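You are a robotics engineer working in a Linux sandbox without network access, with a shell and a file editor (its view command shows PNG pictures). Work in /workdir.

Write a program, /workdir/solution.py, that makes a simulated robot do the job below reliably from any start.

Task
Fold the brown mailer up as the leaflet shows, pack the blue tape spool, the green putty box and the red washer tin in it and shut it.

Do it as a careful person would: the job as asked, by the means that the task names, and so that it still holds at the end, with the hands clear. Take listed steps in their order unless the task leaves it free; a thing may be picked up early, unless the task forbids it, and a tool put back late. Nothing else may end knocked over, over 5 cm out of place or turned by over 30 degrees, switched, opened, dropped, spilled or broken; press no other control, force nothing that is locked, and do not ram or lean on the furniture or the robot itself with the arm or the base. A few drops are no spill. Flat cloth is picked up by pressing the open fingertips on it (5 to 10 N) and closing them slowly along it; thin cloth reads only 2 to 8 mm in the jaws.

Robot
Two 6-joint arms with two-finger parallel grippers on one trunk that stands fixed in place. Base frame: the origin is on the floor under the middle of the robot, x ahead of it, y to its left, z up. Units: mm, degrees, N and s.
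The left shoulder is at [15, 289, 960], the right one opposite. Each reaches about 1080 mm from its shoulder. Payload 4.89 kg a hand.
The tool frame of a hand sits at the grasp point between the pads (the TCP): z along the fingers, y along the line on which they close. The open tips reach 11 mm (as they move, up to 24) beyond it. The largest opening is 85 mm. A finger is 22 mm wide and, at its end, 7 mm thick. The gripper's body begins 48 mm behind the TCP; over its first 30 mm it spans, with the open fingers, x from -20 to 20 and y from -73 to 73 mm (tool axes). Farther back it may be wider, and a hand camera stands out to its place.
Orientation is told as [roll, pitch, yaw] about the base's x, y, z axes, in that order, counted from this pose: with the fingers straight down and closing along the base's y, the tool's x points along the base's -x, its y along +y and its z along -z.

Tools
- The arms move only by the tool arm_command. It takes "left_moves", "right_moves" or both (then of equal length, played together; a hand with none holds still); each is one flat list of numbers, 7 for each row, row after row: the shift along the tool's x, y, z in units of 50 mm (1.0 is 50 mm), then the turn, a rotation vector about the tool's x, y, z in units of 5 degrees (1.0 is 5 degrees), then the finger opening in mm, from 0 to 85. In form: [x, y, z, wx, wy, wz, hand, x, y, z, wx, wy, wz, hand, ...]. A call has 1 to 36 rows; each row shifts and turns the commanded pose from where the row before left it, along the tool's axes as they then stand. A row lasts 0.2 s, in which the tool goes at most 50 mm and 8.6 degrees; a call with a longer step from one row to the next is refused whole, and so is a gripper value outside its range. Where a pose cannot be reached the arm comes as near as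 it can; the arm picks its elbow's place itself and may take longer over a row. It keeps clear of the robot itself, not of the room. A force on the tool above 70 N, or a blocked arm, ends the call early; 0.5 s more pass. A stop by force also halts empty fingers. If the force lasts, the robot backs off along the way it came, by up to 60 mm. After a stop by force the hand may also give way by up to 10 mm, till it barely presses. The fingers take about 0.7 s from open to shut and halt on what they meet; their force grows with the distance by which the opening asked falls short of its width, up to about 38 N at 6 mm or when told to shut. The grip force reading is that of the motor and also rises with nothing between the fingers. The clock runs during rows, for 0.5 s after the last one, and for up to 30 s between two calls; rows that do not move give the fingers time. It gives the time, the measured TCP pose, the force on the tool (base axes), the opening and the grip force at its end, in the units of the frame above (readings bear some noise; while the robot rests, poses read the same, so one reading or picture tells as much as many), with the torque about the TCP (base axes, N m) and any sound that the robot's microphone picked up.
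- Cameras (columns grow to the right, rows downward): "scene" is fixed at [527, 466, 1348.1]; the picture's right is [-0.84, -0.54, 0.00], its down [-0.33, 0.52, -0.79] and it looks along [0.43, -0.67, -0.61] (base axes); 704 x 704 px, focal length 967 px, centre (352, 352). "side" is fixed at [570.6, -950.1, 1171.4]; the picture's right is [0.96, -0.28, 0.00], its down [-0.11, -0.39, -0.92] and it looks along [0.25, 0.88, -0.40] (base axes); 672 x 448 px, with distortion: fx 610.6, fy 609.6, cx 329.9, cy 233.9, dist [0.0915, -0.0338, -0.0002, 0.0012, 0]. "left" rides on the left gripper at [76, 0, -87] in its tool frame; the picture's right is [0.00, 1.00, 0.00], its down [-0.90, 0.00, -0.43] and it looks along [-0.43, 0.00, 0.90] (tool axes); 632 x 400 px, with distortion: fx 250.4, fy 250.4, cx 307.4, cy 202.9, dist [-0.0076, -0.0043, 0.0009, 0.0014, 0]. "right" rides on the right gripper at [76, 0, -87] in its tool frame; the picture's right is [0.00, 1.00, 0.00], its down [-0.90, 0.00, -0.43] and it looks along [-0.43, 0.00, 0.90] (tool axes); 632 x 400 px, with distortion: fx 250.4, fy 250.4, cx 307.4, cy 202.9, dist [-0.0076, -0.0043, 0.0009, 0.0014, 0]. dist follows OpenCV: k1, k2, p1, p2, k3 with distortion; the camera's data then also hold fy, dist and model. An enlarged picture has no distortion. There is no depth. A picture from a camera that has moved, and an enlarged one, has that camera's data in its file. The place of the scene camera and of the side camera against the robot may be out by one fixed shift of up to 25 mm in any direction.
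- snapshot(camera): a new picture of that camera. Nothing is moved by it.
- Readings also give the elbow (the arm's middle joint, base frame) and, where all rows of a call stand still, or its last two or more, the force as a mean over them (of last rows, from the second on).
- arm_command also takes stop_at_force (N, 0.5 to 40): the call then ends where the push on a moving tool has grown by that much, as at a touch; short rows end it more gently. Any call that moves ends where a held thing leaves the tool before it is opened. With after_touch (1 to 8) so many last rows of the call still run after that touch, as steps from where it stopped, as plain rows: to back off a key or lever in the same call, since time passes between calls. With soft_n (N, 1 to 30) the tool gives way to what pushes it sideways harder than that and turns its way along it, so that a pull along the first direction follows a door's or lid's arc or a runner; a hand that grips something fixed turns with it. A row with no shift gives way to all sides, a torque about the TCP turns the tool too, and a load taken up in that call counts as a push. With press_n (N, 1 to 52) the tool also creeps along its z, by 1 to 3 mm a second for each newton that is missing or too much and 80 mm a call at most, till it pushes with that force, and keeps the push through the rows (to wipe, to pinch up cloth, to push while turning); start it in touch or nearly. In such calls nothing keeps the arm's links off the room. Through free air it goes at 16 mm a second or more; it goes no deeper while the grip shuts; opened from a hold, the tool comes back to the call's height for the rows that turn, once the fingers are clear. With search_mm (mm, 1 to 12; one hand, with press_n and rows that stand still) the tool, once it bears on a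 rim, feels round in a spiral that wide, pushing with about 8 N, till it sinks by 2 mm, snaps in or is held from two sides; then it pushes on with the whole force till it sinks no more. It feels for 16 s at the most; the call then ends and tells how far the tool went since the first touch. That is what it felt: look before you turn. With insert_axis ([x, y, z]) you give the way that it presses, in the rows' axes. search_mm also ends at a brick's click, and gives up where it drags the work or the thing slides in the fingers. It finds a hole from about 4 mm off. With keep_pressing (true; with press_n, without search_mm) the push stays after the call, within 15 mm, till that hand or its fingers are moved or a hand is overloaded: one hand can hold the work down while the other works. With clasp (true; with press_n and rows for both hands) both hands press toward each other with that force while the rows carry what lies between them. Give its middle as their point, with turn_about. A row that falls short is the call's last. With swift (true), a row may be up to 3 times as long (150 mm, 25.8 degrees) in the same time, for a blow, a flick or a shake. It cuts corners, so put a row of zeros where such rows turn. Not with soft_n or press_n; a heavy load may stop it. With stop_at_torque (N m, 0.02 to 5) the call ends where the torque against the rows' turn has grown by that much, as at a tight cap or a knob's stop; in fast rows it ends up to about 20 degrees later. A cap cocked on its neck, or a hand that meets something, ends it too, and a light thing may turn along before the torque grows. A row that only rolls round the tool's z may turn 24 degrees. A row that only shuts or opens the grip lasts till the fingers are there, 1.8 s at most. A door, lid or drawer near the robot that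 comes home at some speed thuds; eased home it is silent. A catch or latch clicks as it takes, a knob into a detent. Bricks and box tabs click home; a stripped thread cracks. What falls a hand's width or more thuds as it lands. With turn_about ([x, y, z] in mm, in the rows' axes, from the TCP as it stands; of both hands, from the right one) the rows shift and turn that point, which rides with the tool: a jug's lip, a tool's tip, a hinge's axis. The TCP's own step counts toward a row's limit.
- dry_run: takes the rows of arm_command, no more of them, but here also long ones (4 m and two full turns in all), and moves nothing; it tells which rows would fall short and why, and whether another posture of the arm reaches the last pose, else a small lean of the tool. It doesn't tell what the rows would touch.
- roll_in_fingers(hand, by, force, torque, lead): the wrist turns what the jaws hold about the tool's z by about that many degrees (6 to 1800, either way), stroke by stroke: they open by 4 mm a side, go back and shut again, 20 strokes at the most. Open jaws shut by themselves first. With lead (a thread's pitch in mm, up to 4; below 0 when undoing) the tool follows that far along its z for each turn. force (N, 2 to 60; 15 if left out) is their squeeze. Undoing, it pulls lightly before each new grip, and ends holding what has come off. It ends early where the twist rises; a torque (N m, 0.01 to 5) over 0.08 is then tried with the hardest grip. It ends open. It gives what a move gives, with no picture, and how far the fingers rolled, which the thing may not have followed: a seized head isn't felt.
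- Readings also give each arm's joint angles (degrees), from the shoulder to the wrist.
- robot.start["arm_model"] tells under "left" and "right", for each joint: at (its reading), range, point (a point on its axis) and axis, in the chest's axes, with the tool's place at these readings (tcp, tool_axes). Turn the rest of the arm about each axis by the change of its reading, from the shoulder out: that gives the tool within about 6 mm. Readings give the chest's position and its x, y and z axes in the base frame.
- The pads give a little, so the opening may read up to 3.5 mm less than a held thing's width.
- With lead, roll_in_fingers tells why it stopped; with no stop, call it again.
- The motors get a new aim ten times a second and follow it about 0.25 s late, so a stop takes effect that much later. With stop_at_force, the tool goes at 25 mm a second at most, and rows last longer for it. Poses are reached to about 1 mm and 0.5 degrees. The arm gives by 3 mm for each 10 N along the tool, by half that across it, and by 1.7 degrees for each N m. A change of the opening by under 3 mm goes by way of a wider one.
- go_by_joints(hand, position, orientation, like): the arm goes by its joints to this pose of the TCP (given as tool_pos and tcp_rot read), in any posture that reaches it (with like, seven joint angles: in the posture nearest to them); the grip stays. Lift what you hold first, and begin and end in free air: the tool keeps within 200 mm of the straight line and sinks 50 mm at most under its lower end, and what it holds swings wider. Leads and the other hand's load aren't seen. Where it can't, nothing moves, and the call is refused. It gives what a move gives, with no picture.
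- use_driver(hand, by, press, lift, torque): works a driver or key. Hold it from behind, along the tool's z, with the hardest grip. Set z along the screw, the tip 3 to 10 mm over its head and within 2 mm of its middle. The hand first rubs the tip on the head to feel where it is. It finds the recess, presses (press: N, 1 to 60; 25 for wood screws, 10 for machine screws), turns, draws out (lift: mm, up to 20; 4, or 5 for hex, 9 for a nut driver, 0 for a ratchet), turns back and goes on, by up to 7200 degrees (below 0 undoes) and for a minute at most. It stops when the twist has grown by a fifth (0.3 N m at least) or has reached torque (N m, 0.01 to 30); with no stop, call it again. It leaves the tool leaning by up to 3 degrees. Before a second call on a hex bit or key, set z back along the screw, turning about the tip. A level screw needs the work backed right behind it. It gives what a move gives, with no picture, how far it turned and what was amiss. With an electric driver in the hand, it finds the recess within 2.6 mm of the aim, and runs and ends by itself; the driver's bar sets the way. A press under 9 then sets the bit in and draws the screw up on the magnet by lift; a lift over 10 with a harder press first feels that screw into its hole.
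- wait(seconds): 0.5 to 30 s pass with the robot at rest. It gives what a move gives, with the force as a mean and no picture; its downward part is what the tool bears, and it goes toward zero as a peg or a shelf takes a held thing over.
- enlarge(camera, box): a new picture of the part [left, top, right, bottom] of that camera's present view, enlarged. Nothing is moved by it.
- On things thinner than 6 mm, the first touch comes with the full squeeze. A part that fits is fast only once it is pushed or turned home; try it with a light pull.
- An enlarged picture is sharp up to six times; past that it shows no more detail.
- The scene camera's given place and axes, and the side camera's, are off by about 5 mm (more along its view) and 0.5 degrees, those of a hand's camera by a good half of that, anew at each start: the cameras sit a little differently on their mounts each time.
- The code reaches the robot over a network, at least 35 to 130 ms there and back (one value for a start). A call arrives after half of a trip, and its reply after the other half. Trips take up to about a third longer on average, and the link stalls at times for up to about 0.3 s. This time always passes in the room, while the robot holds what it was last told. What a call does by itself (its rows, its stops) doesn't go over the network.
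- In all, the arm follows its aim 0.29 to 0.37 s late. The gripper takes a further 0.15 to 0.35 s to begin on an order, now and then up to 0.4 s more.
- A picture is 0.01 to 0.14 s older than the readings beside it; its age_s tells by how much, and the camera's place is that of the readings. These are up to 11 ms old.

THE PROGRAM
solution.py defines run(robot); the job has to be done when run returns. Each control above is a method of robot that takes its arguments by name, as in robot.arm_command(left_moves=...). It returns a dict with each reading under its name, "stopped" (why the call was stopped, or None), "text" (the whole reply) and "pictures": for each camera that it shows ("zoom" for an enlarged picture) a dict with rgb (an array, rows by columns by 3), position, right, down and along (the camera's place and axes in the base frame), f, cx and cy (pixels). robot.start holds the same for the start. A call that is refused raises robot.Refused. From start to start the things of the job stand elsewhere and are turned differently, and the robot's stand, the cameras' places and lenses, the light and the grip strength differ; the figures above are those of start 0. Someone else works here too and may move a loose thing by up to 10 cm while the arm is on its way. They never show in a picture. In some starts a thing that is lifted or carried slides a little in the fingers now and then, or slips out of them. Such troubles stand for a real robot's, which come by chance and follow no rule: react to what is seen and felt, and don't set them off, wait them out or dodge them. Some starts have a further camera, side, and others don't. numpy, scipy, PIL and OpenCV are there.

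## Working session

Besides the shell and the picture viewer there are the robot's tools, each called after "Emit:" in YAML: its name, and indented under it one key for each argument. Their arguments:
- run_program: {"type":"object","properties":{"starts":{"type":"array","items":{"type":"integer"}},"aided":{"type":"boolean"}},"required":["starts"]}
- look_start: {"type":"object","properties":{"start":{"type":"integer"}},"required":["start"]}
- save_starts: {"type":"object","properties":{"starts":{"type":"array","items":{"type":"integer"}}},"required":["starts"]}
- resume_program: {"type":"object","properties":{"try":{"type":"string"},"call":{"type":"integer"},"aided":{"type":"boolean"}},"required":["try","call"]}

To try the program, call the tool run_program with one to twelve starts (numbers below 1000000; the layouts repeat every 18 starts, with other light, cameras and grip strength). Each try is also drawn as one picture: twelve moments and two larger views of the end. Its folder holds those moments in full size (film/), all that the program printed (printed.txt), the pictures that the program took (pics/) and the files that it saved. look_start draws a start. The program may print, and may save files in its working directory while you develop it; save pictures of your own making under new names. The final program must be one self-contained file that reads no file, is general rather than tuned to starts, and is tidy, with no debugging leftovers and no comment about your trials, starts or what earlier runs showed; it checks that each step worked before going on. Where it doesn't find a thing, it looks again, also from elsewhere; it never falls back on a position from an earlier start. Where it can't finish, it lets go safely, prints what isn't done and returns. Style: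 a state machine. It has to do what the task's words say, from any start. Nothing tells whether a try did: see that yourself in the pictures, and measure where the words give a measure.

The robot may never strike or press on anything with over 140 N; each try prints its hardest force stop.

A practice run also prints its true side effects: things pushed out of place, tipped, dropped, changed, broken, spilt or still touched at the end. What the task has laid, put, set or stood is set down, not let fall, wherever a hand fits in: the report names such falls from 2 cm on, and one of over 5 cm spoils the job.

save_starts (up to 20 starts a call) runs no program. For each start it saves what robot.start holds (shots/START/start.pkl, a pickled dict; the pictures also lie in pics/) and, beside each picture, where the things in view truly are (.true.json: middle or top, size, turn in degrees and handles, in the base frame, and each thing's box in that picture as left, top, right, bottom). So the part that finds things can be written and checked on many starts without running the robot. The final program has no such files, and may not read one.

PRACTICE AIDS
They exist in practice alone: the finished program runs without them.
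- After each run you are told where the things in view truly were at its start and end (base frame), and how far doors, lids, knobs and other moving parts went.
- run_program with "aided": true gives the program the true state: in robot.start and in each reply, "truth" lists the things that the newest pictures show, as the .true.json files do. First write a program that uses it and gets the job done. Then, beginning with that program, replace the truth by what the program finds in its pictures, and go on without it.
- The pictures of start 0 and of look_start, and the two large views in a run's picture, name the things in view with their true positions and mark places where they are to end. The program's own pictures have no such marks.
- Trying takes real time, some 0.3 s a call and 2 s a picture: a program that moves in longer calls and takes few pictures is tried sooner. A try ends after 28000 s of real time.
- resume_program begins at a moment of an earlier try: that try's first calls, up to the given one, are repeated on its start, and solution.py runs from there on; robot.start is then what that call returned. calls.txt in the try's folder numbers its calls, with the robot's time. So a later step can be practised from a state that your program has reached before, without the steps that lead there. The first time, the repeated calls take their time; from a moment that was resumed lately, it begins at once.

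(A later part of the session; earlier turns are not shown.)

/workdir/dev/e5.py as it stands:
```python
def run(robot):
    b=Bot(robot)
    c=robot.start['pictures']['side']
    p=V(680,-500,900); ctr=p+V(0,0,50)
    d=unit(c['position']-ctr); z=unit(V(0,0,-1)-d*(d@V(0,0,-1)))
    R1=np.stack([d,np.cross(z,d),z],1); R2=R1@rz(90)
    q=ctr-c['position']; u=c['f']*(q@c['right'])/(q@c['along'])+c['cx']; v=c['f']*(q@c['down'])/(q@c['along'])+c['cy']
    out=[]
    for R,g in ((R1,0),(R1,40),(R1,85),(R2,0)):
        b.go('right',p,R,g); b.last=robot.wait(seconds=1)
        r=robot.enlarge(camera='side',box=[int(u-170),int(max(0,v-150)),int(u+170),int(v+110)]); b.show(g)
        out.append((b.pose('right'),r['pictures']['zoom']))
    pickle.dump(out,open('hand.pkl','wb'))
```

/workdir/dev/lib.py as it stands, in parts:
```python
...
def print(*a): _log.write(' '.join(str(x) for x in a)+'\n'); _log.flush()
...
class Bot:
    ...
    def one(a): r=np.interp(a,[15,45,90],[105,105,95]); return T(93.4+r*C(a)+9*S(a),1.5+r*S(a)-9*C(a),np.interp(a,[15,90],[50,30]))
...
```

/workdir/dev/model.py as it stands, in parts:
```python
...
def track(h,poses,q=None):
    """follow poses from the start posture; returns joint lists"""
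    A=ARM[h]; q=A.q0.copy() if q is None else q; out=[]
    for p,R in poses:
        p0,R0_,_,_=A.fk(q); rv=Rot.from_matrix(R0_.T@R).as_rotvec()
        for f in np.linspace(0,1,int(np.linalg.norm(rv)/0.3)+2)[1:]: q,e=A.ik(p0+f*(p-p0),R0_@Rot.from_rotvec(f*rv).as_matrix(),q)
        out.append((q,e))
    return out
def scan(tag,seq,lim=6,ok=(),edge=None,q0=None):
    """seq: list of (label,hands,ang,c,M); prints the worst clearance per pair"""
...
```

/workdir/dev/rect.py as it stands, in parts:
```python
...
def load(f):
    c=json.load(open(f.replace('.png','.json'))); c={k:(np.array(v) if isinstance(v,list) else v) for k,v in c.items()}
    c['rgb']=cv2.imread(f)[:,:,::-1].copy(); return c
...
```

```bash
mkdir -p /workdir/src; cd /workdir/src
cat > 1_geometry.py <<'E'
"""Fold the brown mailer, pack the spool, the putty and the tin in it, and shut it.

Units are mm, degrees and N. The mailer's own frame lies on the table under the middle of
its floor: x runs toward the lid, y to the left, z up. A side is +1 (left) or -1 (right).
"""
import re
from collections import Counter, namedtuple

import cv2
import numpy as np
from scipy.ndimage import map_coordinates
from scipy.optimize import brentq, least_squares
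from scipy.spatial.transform import Rotation

LEFT, RIGHT = 1, -1
HAND = {LEFT: "left", RIGHT: "right"}


class Trouble(Exception):
    """A step did not go as it should."""


# ---------------------------------------------------------------- geometry

X, Y, Z = np.eye(3)
DOWN = np.diag([-1.0, 1.0, -1.0])


def vec(*values):
    return np.array(values, float)


def unit(v):
    return v / np.linalg.norm(v)


def cos(angle):
    return np.cos(np.radians(angle))


def sin(angle):
    return np.sin(np.radians(angle))


def wrap(angle, period=360):
    return (angle + period / 2) % period - period / 2


def turn(axis, angle):
    return cv2.Rodrigues(np.radians(angle) * axis)[0]


def axes(z, x):
    """Tool axes with the fingers along z and the camera as near toward x as can be."""
    z = unit(z)
    x = unit(x - z * (x @ z))
    return np.c_[x, np.cross(z, x), z]


def sweep(start, end, step=7.5):
    return np.linspace(start, end, int(abs(end - start) / step) + 2)


class Pose(namedtuple("Pose", "p R w")):
    """Place and axes of a tool, and the opening of its jaws."""

    def back(self, distance):
        return self._replace(p=self.p - distance * self.R[:, 2])

    def shift(self, x=0, y=0, z=0):
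        return self._replace(p=self.p + vec(x, y, z))

    def jaws(self, opening):
        return self._replace(w=opening)


class Frame(namedtuple("Frame", "p R")):
    """A rigid motion; frame * frame and frame * pose compose."""

    def __mul__(self, other):
        return other._replace(p=self.point(other.p), R=self.R @ other.R)

    def point(self, points):
        return points @ self.R.T + self.p

    def local(self, points):
        return (points - self.p) @ self.R


def hinged(pivot, axis, angle):
    R = turn(axis, angle)
    return Frame(pivot - R @ pivot, R)


def tip_length(opening):
    """How far the fingertips stand beyond the tool's origin."""
    return 24.2 - 57 * (1 - np.sqrt(1 - ((opening / 2 - 5) / 57) ** 2))


def tips_at(point, R, opening=0):
    return Pose(point - tip_length(opening) * R[:, 2], R, opening)


# ---------------------------------------------------------------- the mailer's shape

THICKNESS = 3
Panel = namedtuple("Panel", "parent pivot axis corners")


def strip(x0, x1, y0, y1):
    return [(x0, y0), (x1, y0), (x1, y1), (x0, y1)]


def make_panels():
    """The blank's panels as they lie flat; side panels are keyed (name, side)."""
    flap = [(216.3, 77.5), (250, 77.5), (262, 72), (268, 60)]
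    ear = [(57.5, 90), (109.5, 90), (108.5, 116), (94, 140), (60, 140), (57.5, 137)]
    wing = [(114, 82.4), (115, 92), (125, 108), (140, 122), (158, 131), (194, 131), (210, 82.4)]
    inner = [(-51.3, 158.3), (51.3, 158.3), (48, 214), (37, 217), (-37, 217), (-48, 214)]
    panels = {
        "floor": Panel(None, None, None, strip(-54, 54, -93.4, 93.4)),
        "front": Panel("floor", -54 * X, Y, strip(-111.5, -54, -90, 90)),
        "back": Panel("floor", 54 * X, -Y, strip(54, 111.3, -90, 90)),
        "lid": Panel("back", 111.3 * X, -Y, strip(111.3, 216.3, -82.4, 82.4)),
        "flap": Panel("lid", 216.3 * X, -Y, flap + [(x, -y) for x, y in flap[::-1]]),
    }
    for side in HAND:
        for name, parent, crease, corners in (
                ("front ear", "front", 90, [(-x, y) for x, y in ear]),
                ("back ear", "back", 90, ear),
                ("outer", "floor", 93.4, strip(-55, 55, 93.4, 151.4)),
                ("rim", ("outer", side), 151.4, strip(-51.3, 51.3, 151.4, 158.3)),
                ("inner", ("rim", side), 158.3, inner),
                ("wing", "lid", 82.4, wing)):
            panels[name, side] = Panel(parent, side * crease * Y, side * X,
                                       [(x, side * y) for x, y in corners])
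    return panels


def outline_samples(corners, spacing=6):
    """Points along a panel's outline on both of its faces, and the outline's direction."""
    points, directions = [], []
    for a, b in zip(corners, corners[1:] + corners[:1]):
        a, b = vec(*a, 0), vec(*b, 0)
        for share in np.linspace(0, 1, int(np.linalg.norm(b - a) / spacing) + 2)[:-1]:
            points.append(a + share * (b - a))
            directions.append(unit(b - a))
    return np.array([np.array(points) + face * THICKNESS / 2 * Z for face in (-1, 1)]), np.array(directions)


PANELS = make_panels()
SAMPLES = {name: outline_samples(panel.corners) for name, panel in PANELS.items()}
PANEL_ENDS = np.cumsum([len(directions) for _, directions in SAMPLES.values()])[:-1]


def mailer_frame(model):
    return Frame(vec(model["x"], model["y"], model["table"]), turn(Z, model["yaw"]))


def mailer_outline(model):
    """All outline points (face, point, xyz) and their directions, folded as the model says."""
    frames = {"floor": mailer_frame(model) * Frame(THICKNESS / 2 * Z, np.eye(3))}
    for name, panel in PANELS.items():
        if panel.parent:
            frames[name] = frames[panel.parent] * hinged(panel.pivot, panel.axis, model[name])
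    points = [frames[name].point(SAMPLES[name][0]) for name in PANELS]
    directions = [SAMPLES[name][1] @ frames[name].R.T for name in PANELS]
    return np.concatenate(points, axis=1), np.concatenate(directions)


def flat_model(table):
    """What is known of the scene: the mailer's place, its fold angles, the cameras' mounting errors."""
    model = {"x": 0.0, "y": 0.0, "yaw": 0.0, "table": table}
    model.update({name: 0.0 for name in PANELS})
    model.update({("mount", side, i): 0.0 for side in HAND for i in range(6)})
    return model


E
cat > 2_vision.py <<'E'
# ---------------------------------------------------------------- vision

class View:
    """A picture of a hand camera, with its colours measured against the bare table's."""

    def __init__(self, picture, side, model, white=None):
        self.side = side
        self.position = np.array(picture["position"], float)
        self.axes = np.array([picture[axis] for axis in ("right", "down", "along")], float).T
        self.focal = vec(picture["f"], picture.get("fy", picture["f"]))
        self.centre = vec(picture["cx"], picture["cy"]) - 0.5
        self.dist = np.array(picture.get("dist", np.zeros(5)), float)
        rgb = cv2.GaussianBlur(picture["rgb"].astype(np.float32), (0, 0), 0.7) + 6
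        self.light = rgb.max(axis=2)
        self.white = self.table_colour(np.log(rgb), model) if white is None else white
        red, green, blue = np.moveaxis(np.log(rgb) - self.white, 2, 0)
        self.brown = np.clip((red - blue) / 0.44, 0, 1) * (red - green < 0.55)
        self.vote = (2 * self.brown - 1) * (self.light > 60)
        self.tint = {"red": red - np.maximum(green, blue),
                     "green": green - np.maximum(red, blue),
                     "blue": blue - np.maximum(red, green)}

    def table_colour(self, logs, model):
        """The commonest of the cool colours in the middle of the work top."""
        spots = ground_grid((660, 1000), (-400, 250), 6, model["table"])
        colours = np.stack([self.sample(logs[..., i], self.project(spots, model)) for i in range(3)], -1)
        colours = colours[colours.max(axis=-1) > np.log(70)]
        warmth = colours[:, 0] - colours[:, 2]
        return np.median(colours[abs(warmth - np.percentile(warmth, 25)) < 0.06], axis=0)

    def frame(self, model):
        error = vec(*(model["mount", self.side, i] for i in range(6)))
        return Frame(self.position, self.axes) * Frame(error[:3], turn(error[3:], 1))

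    def project(self, points, model):
        local = self.frame(model).local(points)
        x, y = np.moveaxis(np.clip(local[..., :2] / np.maximum(local[..., 2:], 1), -1.8, 1.8), -1, 0)
        k1, k2, p1, p2, k3 = self.dist
        r = x * x + y * y
        gain = 1 + r * (k1 + r * (k2 + r * k3))
        bent = [x * gain + 2 * p1 * x * y + p2 * (r + 2 * x * x),
                y * gain + 2 * p2 * x * y + p1 * (r + 2 * y * y)]
        return np.stack(bent, -1) * self.focal + self.centre

    def ground(self, pixel, height, model):
        """Roughly where the ray through a pixel comes down to a height."""
        frame = self.frame(model)
        ray = frame.R @ vec(*(pixel - self.centre) / self.focal, 1)
        return frame.p + ray * (height - frame.p[2]) / min(ray[2], -1e-3)

    @staticmethod
    def sample(image, pixels):
        return map_coordinates(image, [pixels[..., 1], pixels[..., 0]], order=1)

    def silhouette(self, pixels):
        mask = np.zeros(self.light.shape, np.uint8)
        for panel in np.split(pixels, PANEL_ENDS, axis=1):
            cv2.fillConvexPoly(mask, cv2.convexHull(np.int32(panel.reshape(-1, 2) * 16)), 1, shift=4)
        return mask

    def edge_matches(self, model, reach):
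        """For the points on the mailer's silhouette: face, index, normal, and where the brown really ends."""
        points, directions = mailer_outline(model)
        pixels = self.project(points, model)
        mask = self.silhouette(pixels).astype(np.float32)
        normals = (self.project(points[0] + directions, model) - pixels[0]) @ vec((0, 1), (-1, 0))
        normals /= np.linalg.norm(normals, axis=1, keepdims=True) + 1e-9
        normals *= np.where(self.sample(mask, pixels.mean(axis=0) + 3 * normals) < 0.5, 1, -1)[:, None]
        face = np.argmax((pixels * normals).sum(axis=2), axis=0)
        start = pixels[face, np.arange(len(face))]
        steps = np.arange(-reach - 2, reach + 2.1, 0.5)
        probes = start[:, None] + steps[:, None] * normals[:, None]
        seen = (self.sample(self.light, probes) > 1).all(axis=1)
        clean = ((self.sample(mask, probes) > 0.5) == (steps < 0))[:, abs(steps) > 1.2].all(axis=1)
        index = np.flatnonzero(seen & clean)
        brown = self.sample(self.brown, probes[index])
        light = self.sample(self.light, probes[index])
        last = np.clip(np.argmax(np.cumsum(brown - 0.5, axis=1), axis=1), 4, len(steps) - 6)
        before, inner, outer, after = (brown[np.arange(len(index)), last + k] for k in (-4, 0, 1, 5))
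        lit = light[np.arange(len(index)), last + 5] > 0.45 * light[np.arange(len(index)), last - 4]
        good = (before > 0.65) & (inner >= 0.5) & (outer < 0.5) & (after < 0.35) & lit
        offset = steps[last] + 0.5 * (inner - 0.5) / np.maximum(inner - outer, 1e-6)
        found = start[index] + offset[:, None] * normals[index]
        return face[index][good], index[good], normals[index][good], found[good], len(index)


def ground_grid(x_range, y_range, spacing, height):
    x, y = np.meshgrid(np.arange(*x_range, spacing), np.arange(*y_range, spacing))
    return np.stack([x, y, np.full(x.shape, height)], -1).astype(float)


def search_blank(views, model, spacing=5):
    """The best place and turn for the flat blank anywhere in the views."""
    grid = ground_grid((300, 1300), (-800, 600), spacing, model["table"] + THICKNESS)
    votes = np.mean([view.sample(view.vote, view.project(grid, model)) for view in views], axis=0)
    half = 310 // spacing
    results = []
    for yaw in range(-180, 180, 5):
        shape = np.zeros((2 * half + 1, 2 * half + 1), np.float32)
        for panel in PANELS.values():
            corners = np.array(panel.corners) @ turn(Z, yaw)[:2, :2].T / spacing + half
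            cv2.fillPoly(shape, [np.int32(corners * 16)], 1, shift=4)
        template = 2 * shape - cv2.dilate(shape, np.ones((11, 11)))
        scores = cv2.filter2D(votes.astype(np.float32), -1, template, borderType=cv2.BORDER_CONSTANT)
        _, score, _, (column, row) = cv2.minMaxLoc(scores)
        results.append((score, yaw, *grid[row, column, :2]))
    _, yaw, x, y = max(results)
    return {**model, "x": x, "y": y, "yaw": yaw}


def rough_fit(views, model, spread):
    """Varies one value after the other so that the silhouette covers the most brown."""
    def score(trial):
        points = mailer_outline(trial)[0][:, :]
        covered = sum((view.vote * view.silhouette(view.project(points, trial))).sum() for view in views)
        return covered - 20 * sum(((trial[key] - model[key]) / spread[key]) ** 2 for key in spread)

    best = model
    for width in (2, 1, 0.5):
        for key in spread:
            trials = [{**best, key: best[key] + k * width * spread[key]} for k in np.linspace(-1, 1, 7)]
            best = max(trials, key=score)
    return best


def fine_fit(views, prior, model, spread):
    """Draws the silhouette onto the edges of the brown; gives the model and the share of edge that agrees."""
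    keys = list(spread)
    sigma = vec(*spread.values())
    for reach in (8, 6, 4, 3, 3):
        matches = [view.edge_matches(model, reach) for view in views]

        def misses(trial):
            points = mailer_outline(trial)[0]
            return np.concatenate([((found - view.project(points[face, index], trial)) * normals).sum(axis=1)
                                   for view, (face, index, normals, found, _) in zip(views, matches)])

        miss = misses(model)
        slopes = np.array([(miss - misses({**model, key: model[key] + 0.05})) / 0.05 for key in keys]).T * sigma
        gone = vec(*(model[key] - prior[key] for key in keys)) / sigma
        step = np.zeros(len(keys))
        for _ in range(6):
            weighted = slopes.T / (1 + ((miss - slopes @ step) / (reach / 4)) ** 2) ** 2 / 4
            step = np.linalg.solve(weighted @ slopes + np.eye(len(keys)), weighted @ miss - gone)
        model = {**model, **{key: model[key] + change for key, change in zip(keys, step * sigma)}}
    return model, np.sum(abs(miss - slopes @ step) < 1.5) / max(sum(match[-1] for match in matches), 50)


def fit_mailer(views, model, spread):
    return fine_fit(views, model, rough_fit(views, model, spread), spread)


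E
cat > ../dev/vis.py <<'E'
import json,glob,sys,time,pickle
exec(''.join(open(f).read() for f in sorted(glob.glob('/workdir/src/[12]*.py'))))
np.set_printoptions(precision=1, suppress=True, linewidth=200)
def pic(f):
    c=json.load(open(f.replace('.png','.json'))); c['rgb']=cv2.imread(f)[:,:,::-1].copy(); return c
def truth(k):
    return {t['name']:t for f in glob.glob(f'/workdir/shots/{k%18}/pics/*.true.json') for t in json.load(open(f))['things']}
def overlay(p,view,model,s=2):
    im=cv2.resize(p['rgb'][:,:,::-1],None,fx=s,fy=s,interpolation=cv2.INTER_CUBIC)
    P=view.project(mailer_outline(model)[0],model)
    for q in P[1]: cv2.circle(im,tuple(np.int32((q+.5)*s)),0,(255,0,0),-1)
    face,idx,n,found,_=view.edge_matches(model,3)
    for q,r in zip(found,P[face,idx]): cv2.circle(im,tuple(np.int32((q+.5)*s)),1,(0,255,0) if np.linalg.norm(q-r)<1.5 else (0,0,255),-1)
    return im
E
cat > ../dev/t11.py <<'E'
from vis import *
for k in (0,1,2,3,5,8,9,10,13,14,15,17):
    p=pic(f'../runs/034_start{k}/pics/002_right.png'); m=flat_model(720); t=time.time(); v=View(p,RIGHT,m); T=truth(k)['brown mailer']
    m=search_blank([v],m); t1=time.time(); m,q=fit_mailer([v],m,{'x':8,'y':8,'yaw':3})
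    print(k,vec(m['x']-T['centre'][0],m['y']-T['centre'][1],wrap(m['yaw']-T['yaw']-90)),'q %.2f'%q,'t %.1f %.1f'%(t1-t,time.time()-t1))
    if k==3: cv2.imwrite('../m.png',overlay(p,v,m)[:700,300:1150])
E
cd ../dev; python3 t11.py
```

```text
0 [ 2.4 -1.1  0. ] q 0.84 t 1.6 0.3
1 [-4.9 -1.7 -0.3] q 0.72 t 1.5 0.2
2 [-5.2 -2.  -0.6] q 0.94 t 1.6 0.2
3 [ 1.9  0.3 -0.6] q 0.68 t 1.3 0.3
5 [ 0.3  1.7 -0.5] q 0.86 t 1.4 0.2
8 [-0.8  2.9 -0.4] q 0.91 t 1.3 0.2
9 [-0.9  1.5  0.3] q 0.77 t 1.3 0.2
10 [ 3.3 -1.6 -0.5] q 0.71 t 1.3 0.2
13 [-0.1  0.3 -0.1] q 0.81 t 1.3 0.2
14 [-3.5  1.2 -0.1] q 0.46 t 1.4 0.2
15 [-2.3  4.6  0.1] q 0.83 t 1.3 0.2
17 [-0.9  0.3 -0.5] q 0.78 t 1.3 0.2
```

View /workdir/m.png

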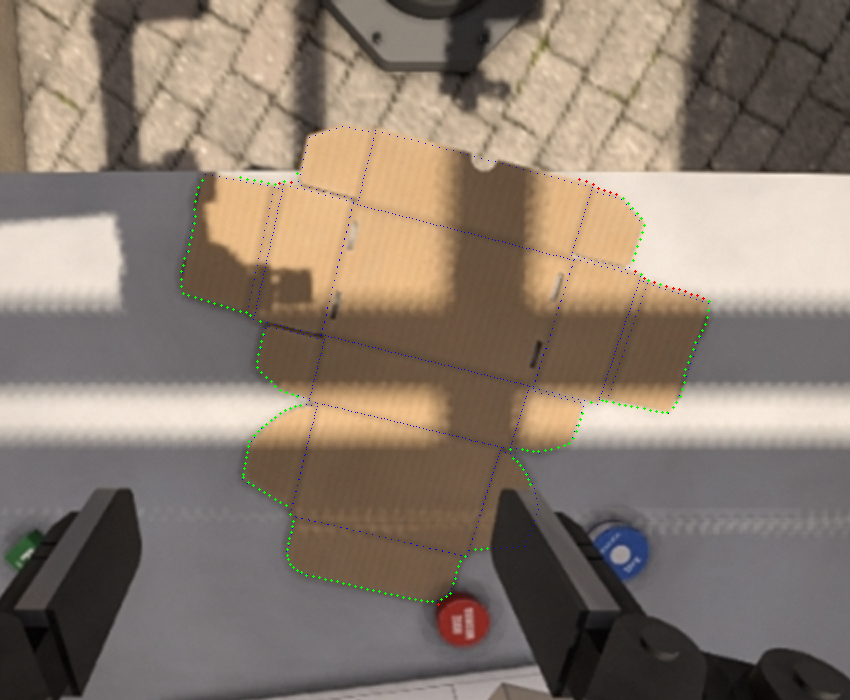

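```bash
cd /workdir/src
python3 - <<'E'
s=open('2_vision.py').read()
a=s.index("        brown = self.sample(self.brown, probes[index])"); b=s.index("def ground_grid")
s=s[:a]+'''        brown = self.sample(self.brown, probes[index])
        last = np.clip(np.argmax(np.cumsum(brown - 0.5, axis=1), axis=1), 4, len(steps) - 6)
        window = probes[index[:, None], last[:, None] + np.arange(-4, 6)]
        warmth, light = self.sample(self.warmth, window), self.sample(self.light, window)
        inside, outside = warmth[:, :2].mean(axis=1), warmth[:, -2:].mean(axis=1)
        good = (inside > 0.7) & (inside < 1.8) & (outside < 0.4) & (light[:, -1] > 0.45 * light[:, 0])
        share = np.clip((warmth - outside[:, None]) / np.maximum(inside - outside, 0.1)[:, None], 0, 1)
        found = window[:, 0] + (0.5 * share.sum(axis=1) - 0.25)[:, None] * normals[index]
        return face[index][good], index[good], normals[index][good], found[good], len(index)


'''+s[b:]
s=s.replace("        self.brown = np.clip((red - blue) / 0.44, 0, 1) * (red - green < 0.55)\n","        self.warmth = (red - blue) / 0.44\n        self.brown = np.clip(self.warmth, 0, 1) * (red - green < 0.55)\n").replace("[0][:, :]","[0]")
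s+='''Thing = namedtuple("Thing", "name colour tint size slot")
Sighting = namedtuple("Sighting", "misfit p yaw size")

THINGS = (Thing("blue tape spool", "blue", 0.25, (52, 52, 16), (20, 38)),
          Thing("green putty box", "green", 0.18, (85, 30, 18), (4, -48)),
          Thing("red washer tin", "red", 0.6, (46, 46, 16), (-14, -4)))
RING = np.array([(cos(a), sin(a)) for a in range(0, 360, 15)])


def resting_shapes(thing):
    """The ways a thing can lie: its length, width and height, and points that span it."""
    length, width, height = thing.size
    if length == width:
        flat = np.array([(*rim * width / 2, z) for rim in RING for z in (-height / 2, height / 2)])
    else:
        flat = np.array([(x, y, z) for x in (-length, length) for y in (-width, width) for z in (-height, height)]) / 2
    return [(thing.size, flat), ((length, height, width), flat[:, [0, 2, 1]])]


def sightings(view, thing, model):
    """Patches of the thing's colour that have its size and shape, the best first."""
    mask = np.uint8((view.tint[thing.colour] > thing.tint) & (view.light > 30))
    mask = cv2.morphologyEx(mask, cv2.MORPH_CLOSE, np.ones((3, 3)))
    found = []
    for contour in cv2.findContours(mask, cv2.RETR_EXTERNAL, cv2.CHAIN_APPROX_NONE)[0]:
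        pixels = contour[:, 0].astype(float)
        guess = view.ground(pixels.mean(axis=0), model["table"] + 10, model)
        scale = np.linalg.norm(guess - view.position) / view.focal[0]
        if not (30 < np.ptp(pixels, axis=0).max() * scale < 140 and scale < 3):
            continue
        extent = (pixels @ RING.T).max(axis=0) + 0.3
        for oddness, (size, shape) in enumerate(resting_shapes(thing)):
            def misses(values):
                place = Frame(vec(*values[:2], model["table"] + size[2] / 2), turn(Z, values[2]))
                return ((view.project(place.point(shape), model) @ RING.T).max(axis=0) - extent) * scale

            best = min((least_squares(misses, [*guess[:2], yaw], max_nfev=15) for yaw in (5, 65, 125)),
                       key=lambda result: result.cost)
            misfit = np.sqrt(np.mean(best.fun ** 2)) / (1.5 + scale) + 0.3 * oddness
            if misfit < 1:
                found.append(Sighting(misfit, vec(*best.x[:2], model["table"]), best.x[2], size))
    return sorted(found, key=lambda sighting: sighting.misfit)


'''
open('2_vision.py','w').write(s)
E
cat > 3_arms.py <<'E'
# ---------------------------------------------------------------- the arms

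def between(a, b, share):
    twist = Rotation.from_matrix(a.R.T @ b.R).as_rotvec(degrees=True)
    return Pose(a.p + share * (b.p - a.p), a.R @ turn(twist, share), a.w + share * (b.w - a.w))


def row(a, b):
    twist = Rotation.from_matrix(a.R.T @ b.R).as_rotvec(degrees=True)
    return [*(a.R.T @ (b.p - a.p) / 50), *(twist / 5), np.clip(b.w, 0, 85)]


def row_arguments(chains):
    return {HAND[side] + "_moves": [float(x) for a, b in zip(chain, chain[1:]) for x in row(a, b)]
            for side, chain in chains.items()}


class Arms:
    """Leads the hands through poses given in the base frame."""

    def __init__(self, robot):
        self.robot = robot
        self.reply = robot.start
        self.clicks = 0
        self.aim = {side: self.measured(side) for side in HAND}

    def reading(self, side, name):
        return np.array(self.reply[f"{HAND[side]}_{name}"], float)

    def width(self, side):
        return float(self.reading(side, "width"))

    def measured(self, side):
        R = Rotation.from_euler("xyz", self.reading(side, "tcp_rot"), degrees=True).as_matrix() @ DOWN
        return Pose(self.reading(side, "tool_pos"), R, self.width(side))

    def settle(self, side):
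        """Takes the measured pose for the aim; right wherever the hand touches nothing."""
        self.aim[side] = self.measured(side).jaws(self.aim[side].w)

    def note(self, reply):
        self.reply = reply
        self.clicks += sum(line.count("click") for line in reply["text"].splitlines() if "heard" in line)

    def wait(self, seconds):
        self.note(self.robot.wait(seconds=seconds))

    def reaches(self, side, poses):
        return "short by" not in self.robot.dry_run(**row_arguments({side: [self.aim[side], *poses]}))["text"]

    def steps(self, ways, step):
        """Cuts the ways of one or both hands into rows that keep time with each other."""
        now = {side: self.aim[side] for side in ways}
        rows = []
        for i in range(max(map(len, ways.values()))):
            goal = {side: way[min(i, len(way) - 1)] for side, way in ways.items()}
            legs = [np.array(row(now[side], goal[side])) for side in ways]
            count = int(max(max(np.linalg.norm(leg[:3]) * 50 / step, np.linalg.norm(leg[3:6]) * 5 / 8) for leg in legs)) + 1
            rows += [{side: between(now[side], goal[side], (k + 1) / count) for side in ways} for k in range(count)]
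            now = goal
        return rows

    def move(self, ways, step=40, touch=None, exact=True):
        """Runs the ways {side: poses}. With touch (N) it ends at a contact and tells whether there was one."""
        rows = self.steps(ways, step)
        options = {"stop_at_force": touch} if touch else {}
        while rows:
            chains = {side: [self.aim[side]] + [poses[side] for poses in rows[:36]] for side in ways}
            self.note(self.robot.arm_command(**row_arguments(chains), **options))
            why = self.reply["stopped"]
            if why:
                number = re.search(r"row (\d+)", why)
                last = min(int(number.group(1)) if number else 36, len(rows), 36)
                for side, chain in chains.items():
                    self.stopped_in(side, chain[last - 1], chain[last], "row's line" in why)
                if "left the tool" in why:
                    rows = self.steps({side: [poses[side] for poses in rows[last - 1:]] for side in ways}, 49)
                    continue
                if touch and "force" in why:
                    return True
                raise Trouble(f"an arm was stopped: {why}")
            self.aim.update({side: chain[-1] for side, chain in chains.items()})
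            if exact and "short by" in self.reply["text"]:
                raise Trouble("a pose is out of reach")
            rows = rows[36:]
        return False

    def stopped_in(self, side, start, end, on_line):
        here = self.measured(side).jaws(end.w)
        way = end.p - start.p
        if on_line and np.linalg.norm(way) > 1e-6:
            here = end._replace(p=start.p + way * (way @ (here.p - start.p)) / (way @ way))
        self.aim[side] = here


E
cat > 4_poses.py <<'E'
# ---------------------------------------------------------------- hand poses in the mailer's frame

CAMERA = vec(76, 0, -87)
LID_HINGE = vec(56, 0, 58.8)
LID_LENGTH = 105
OVERHANG = 27


def looking(eye, yaw=0, pitch=10):
    R = turn(Z, yaw) @ turn(Y, pitch) @ DOWN
    return Pose(eye - R @ CAMERA, R, 85)


def lookout(side):
    return looking(vec(-70, side * 215, 340))


def rolled(side, roll):
    """Fingers down, the wrist leaning out to its own side."""
    return turn(X, -side * roll) @ DOWN


def leaning(lean, yaw=0):
    """Fingers down, the wrist leaning back toward the robot."""
    return turn(Z, yaw) @ turn(Y, -lean) @ DOWN


def front_hold(side, angle, radius=50, offset=45, lean=25):
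    """Pinches the front wall from its free edge, at a radius from its crease."""
    flat = Pose(vec(-54 - radius, side * offset, 1.5), axes(vec(cos(lean), -side * sin(lean), 0), side * Y), 0)
    return hinged(vec(-54, 0, 1.5), Y, angle) * flat


def floor_hold(angle=0, radius=12.5):
    """Pinches the front wall so deep that the left fingertips reach the floor panel."""
    return front_hold(LEFT, angle, radius, 35, 0)


def tipped(share):
    """Raises the blank's far right corner while its near left corner stays on the table."""
    pivot = vec(-OVERHANG, 217, 0)
    return hinged(pivot, X, -12 * share) * hinged(pivot, Y, -8 * share)


def back_push(angle):
    """The right fingertips behind the back wall and lid when these stand at an angle."""
    def at(*values):
        return np.interp(angle, [-5, 45, 90, 130, 155, 180], values)

    heading = at(0, 5, 35, 45, 45, 45)
    R = turn(Y, -np.clip(angle, 0, 90)) @ axes(vec(-sin(heading), cos(heading), at(0, 0.15, 0.15, 0.05, 0, 0)), Z)
    behind = vec(54 + at(100, 100, 85, 50, 44, 44), -at(90, 90, 80, 50, 30, 30), 1.5 - at(13, 13, 13, 13, 9, 6.5))
    return tips_at(hinged(vec(54, 0, 1.5), -Y, angle).point(behind), R)


def tab_push(side, end, crease, roll, angle):
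    """Fingertips behind an ear or a wing that turns about an upright crease; end is -1 at the front."""
    gap = np.interp(angle, [0, 60, 90, 120, 150], [13, 14, 9, 13, 13])
    return tips_at(crease + turn(Z, side * end * angle) @ vec(end * gap, side * 35, 0), rolled(side, roll))


def wall_tip(side, y, z, roll, opening=0):
    """The tip of the inner finger at a point of the box's middle cross-section."""
    R = rolled(side, roll)
    return tips_at(vec(0, side * y, z) + side * opening / 2 * R[:, 1], R, opening)


def outer_push(side, angle):
    radius = np.interp(angle, [45, 90], [105, 95])
    return wall_tip(side, 93.4 + radius * cos(angle) + 9 * sin(angle), 1.5 + radius * sin(angle) - 9 * cos(angle),
                    np.interp(angle, [15, 90], [50, 30]))


def inner_push(side, angle):
    return wall_tip(side, 92 - 38 * sin(angle) + 9 * cos(angle), 59.5 + 38 * cos(angle) + np.interp(angle, [0, 70], [0, 4]),
                    np.interp(angle, [60, 120], [30, 15]), 46)


def inner_squeeze(side):
    """Closes the inner wall against the outer one, rising a little so that its tabs clear the floor."""
    return [wall_tip(side, *values) for values in (
        (58, 32, 8, 40), (62, 24, 0, 36), (68, 18, 0, 30), (72, 16, 0, 26),
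        (77, 17, 0, 21), (81, 19, 0, 16), (85, 20, 0, 11), (87, 20, 0, 6))]


def wall_hold(side):
    return tips_at(vec(0, side * 90, 25), DOWN)


def corner_hold(side):
    """Pinches a finished side wall from the front, out of the lid's way."""
    return tips_at(vec(-17, side * 90, 44), leaning(40))


def flap_hold(side, angle, offset=15, lean=25):
    crease = LID_HINGE + LID_LENGTH * Z
    upright = Pose(crease + vec(0, side * offset, 36), axes(vec(0, -side * sin(lean), -cos(lean)), side * Y), 0)
    return hinged(crease, -Y, angle) * upright


def on_lid(lid, distance):
    """A point on the lid's outer face, at a distance from the flap's crease."""
    return hinged(LID_HINGE, -Y, lid).point(LID_HINGE + vec(1.5, -20, LID_LENGTH - distance))


def lid_push(lid, distance, tilt, opening):
    """The right hand with its far finger on the lid and its near finger out over the flap."""
    across = vec(cos(tilt), 0, sin(tilt))
    return tips_at(on_lid(lid, distance) - across * opening / 2, axes(vec(sin(tilt), 0, -cos(tilt)), -Y), opening)


def lid_and_flap(lid, flap, opening):
    """The right hand astride the flap's crease, one fingertip on the lid and one on the flap."""
    crease = LID_HINGE + LID_LENGTH * vec(-sin(lid), -20 / LID_LENGTH, cos(lid))
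    on_flap = crease + turn(Y, -lid - flap) @ vec(1.5, 0, 35)
    distance = brentq(lambda d: np.linalg.norm(on_lid(lid, d) - on_flap) - opening, 5, 90)
    span = on_lid(lid, distance) - on_flap
    return lid_push(lid, distance, np.degrees(np.arctan2(span[2], span[0])), opening)


E
cat > ../dev/t12.py <<'E'
import glob,model as m
exec(''.join(open(f).read() for f in sorted(glob.glob('/workdir/src/[1-4]*.py'))))
def W(c,p): return tuple(Frame(c,np.eye(3))*p)
for edge in (515,580,650):
    c=vec(edge+OVERHANG,-205+.55*(edge-515),720); print(edge)
    ql=m.track('left',[W(c,p)[:2] for p in [lookout(1),floor_hold(90,140),floor_hold(45,140),floor_hold(0,110),floor_hold()]])[-1][0]
    T=tipped(1); app=[lookout(-1),T*back_push(45).shift(y=-170),T*back_push(-5).shift(y=-90),T*back_push(-5)]
    tr=m.track('right',[W(c,p)[:2] for p in app]); print(' app',[(np.int32(q).tolist(),int(e)) for q,e in tr])
    seq=[]
    for i,(a,b) in enumerate(zip(app,app[1:])):
        for f in np.linspace(0,1,6): seq.append((round(i+f,1),{'left':W(c,(T*floor_hold()).jaws(3)),'right':W(c,between(a,b,f))},{},c+T.p,T.R))
    m.scan(' app',seq,ok=('l.pad','l.spr','l.palm'),edge=edge,q0={'left':ql,'right':tr[0][0]},lim=25)
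    seq=[]
    for a in range(0,170,12):
        T=tipped(np.interp(a,[30,90],[1,0])); seq.append((a,{'left':W(c,(T*floor_hold()).jaws(3)),'right':W(c,T*back_push(a))},{'bw':min(a,150)},c+T.p,T.R))
    m.scan(' fold',seq,ok=('l.pad/fw','l.pad/base','l.spr/fw','l.palm/fw'),edge=edge,q0={'left':ql,'right':tr[-1][0]},lim=12)
for cx,cy in ((690,-165),(730,-165),(730,-140)):
    c=vec(cx,cy,720); o=[]
    for s in (1,-1):
        L={'look':[lookout(s)],'fw':[front_hold(s,91)],'ear':[tab_push(s,1,vec(54,s*90,15),45,a) for a in (0,90,150)],'wall':[inner_push(s,0),inner_push(s,120),wall_hold(s)],'flap':[flap_hold(s,0).back(70),flap_hold(s,0)],'wing':[tab_push(s,1,vec(56,s*82,118),45,a) for a in (0,90,150)],'top':[looking(vec(-35,0,340),0,15)],'pack':[tips_at(vec(20,v,z),leaning(18)) for v in(-48,38) for z in (10,90)]}
        if s>0: L['corner']=[corner_hold(1)]
        else: L['fl']=[flap_hold(-1,a,40,0) for a in (0,45,92)]; L['lid']=[lid_push(-12,14,0,85).back(70),lid_push(32,22,-36,56),lid_and_flap(32,90,56),lid_and_flap(32,114,43),lid_and_flap(68,114,43),lid_push(92,38,0,56)]
        for n,P in L.items():
            tr=m.track(HAND[s],[W(c,p)[:2] for p in [lookout(s)]+P])[1:]; e=max(x[1] for x in tr); A=m.ARM[HAND[s]]
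            mg=min(np.minimum(q-A.rng[:,0],A.rng[:,1]-q).min() for q,_ in tr)
            if e>1 or mg<25: o.append(f'{HAND[s][0]}.{n}: e{e:.0f} m{mg:.0f}')
    print(cx,cy,*o)
E
cd ../dev; python3 t11.py | cut -c1-40 | xargs; python3 t12.py
```

```text
0 [ 2.4 -1.2 0. ] q 0.88 t 1.5 0.3 1 [-4.5 0.8 -0.2] q 0.80 t 1.5 0.2 2 [-5.2 -1.9 -0.7] q 0.94 t 1.3 0.2 3 [ 1.5 0.3 -0.5] q 0.75 t 1.4 0.2 5 [ 0.2 1.6 -0.5] q 0.86 t 1.5 0.2 8 [-0.9 2.9 -0.4] q 0.91 t 1.6 0.2 9 [-1.2 1.4 0.2] q 0.85 t 1.5 0.3 10 [ 3.1 -1.6 -0.4] q 0.77 t 1.3 0.2 13 [-0.2 0.1 -0.1] q 0.81 t 1.5 0.3 14 [-3.5 1.1 -0.1] q 0.46 t 1.5 0.3 15 [-1.9 4.2 0.2] q 0.86 t 1.7 0.2 17 [-0.8 0.8 -0.5] q 0.74 t 1.4 0.3
515
 app [([-15, 5, 109, 105, 92, -14], 0), ([-33, 49, 69, 43, 44, -39], 0), ([-30, 51, 81, 66, 32, 11], 0), ([-23, 50, 88, 77, 26, 17], 0)]
 app margin {'l': 18, 'r': 54} q5 {'l': 151, 'r': 26} r.spr+/rlw:2@3.0 r.pad+/l:9@3.0 r.pad+/rlw:9@2.6 r.cpl-/rbe:19@3.0
 fold margin {'l': 18, 'r': 39} q5 {'l': 151, 'r': 26} r.pad-/bw:-5@168 r.spr+/rlw:-4@0 r.pad+/l:-4@168 r.cpl-/rlw:-2@168 r.spr-/rlw:-1@84 r.pad-/l:-0@108 l.pad-/fw:-0@36 l.pad-/base:-0@36
580
 app [([-9, 14, 98, 103, 91, -9], 0), ([-28, 55, 56, 39, 39, -37], 0), ([-25, 56, 70, 64, 27, 15], 0), ([-18, 56, 77, 77, 21, 24], 0)]
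 app margin {'l': 18, 'r': 54} q5 {'l': 144, 'r': 21} r.spr+/rlw:2@3.0 r.pad+/l:9@3.0 r.pad+/rlw:9@2.6 r.cpl-/rbe:19@3.0
 fold margin {'l': 18, 'r': 50} q5 {'l': 143, 'r': 21} r.pad-/bw:-5@168 r.spr+/rlw:-4@0 r.pad+/l:-4@168 r.cpl-/rlw:-2@168 r.spr-/rlw:-1@84 r.pad-/l:-0@108 l.pad-/fw:-0@36 l.pad-/base:-0@36
650
 app [([-5, 23, 85, 99, 90, -5], 0), ([-23, 65, 37, 32, 35, -35], 0), ([-20, 63, 56, 62, 23, 21], 0), ([-13, 63, 63, 77, 18, 31], 0)]
 app margin {'l': 19, 'r': 35} q5 {'l': 137, 'r': 18} r.spr+/rlw:2@3.0 r.pad+/l:9@3.0 r.pad+/rlw:9@2.8 r.cpl-/rbe:19@3.0
 fold margin {'l': 19, 'r': 46} q5 {'l': 136, 'r': 18} r.pad-/bw:-5@168 r.spr+/rlw:-4@0 r.pad+/l:-4@168 r.cpl-/rlw:-2@168 r.spr-/rlw:-1@84 r.pad-/l:-0@108 l.pad-/fw:-0@36 l.pad-/base:-0@36
690 -165 l.top: e621 m0 r.fl: e0 m11
730 -165 l.top: e630 m0 r.fl: e0 m16
730 -140 l.top: e625 m0 r.fl: e0 m18
```

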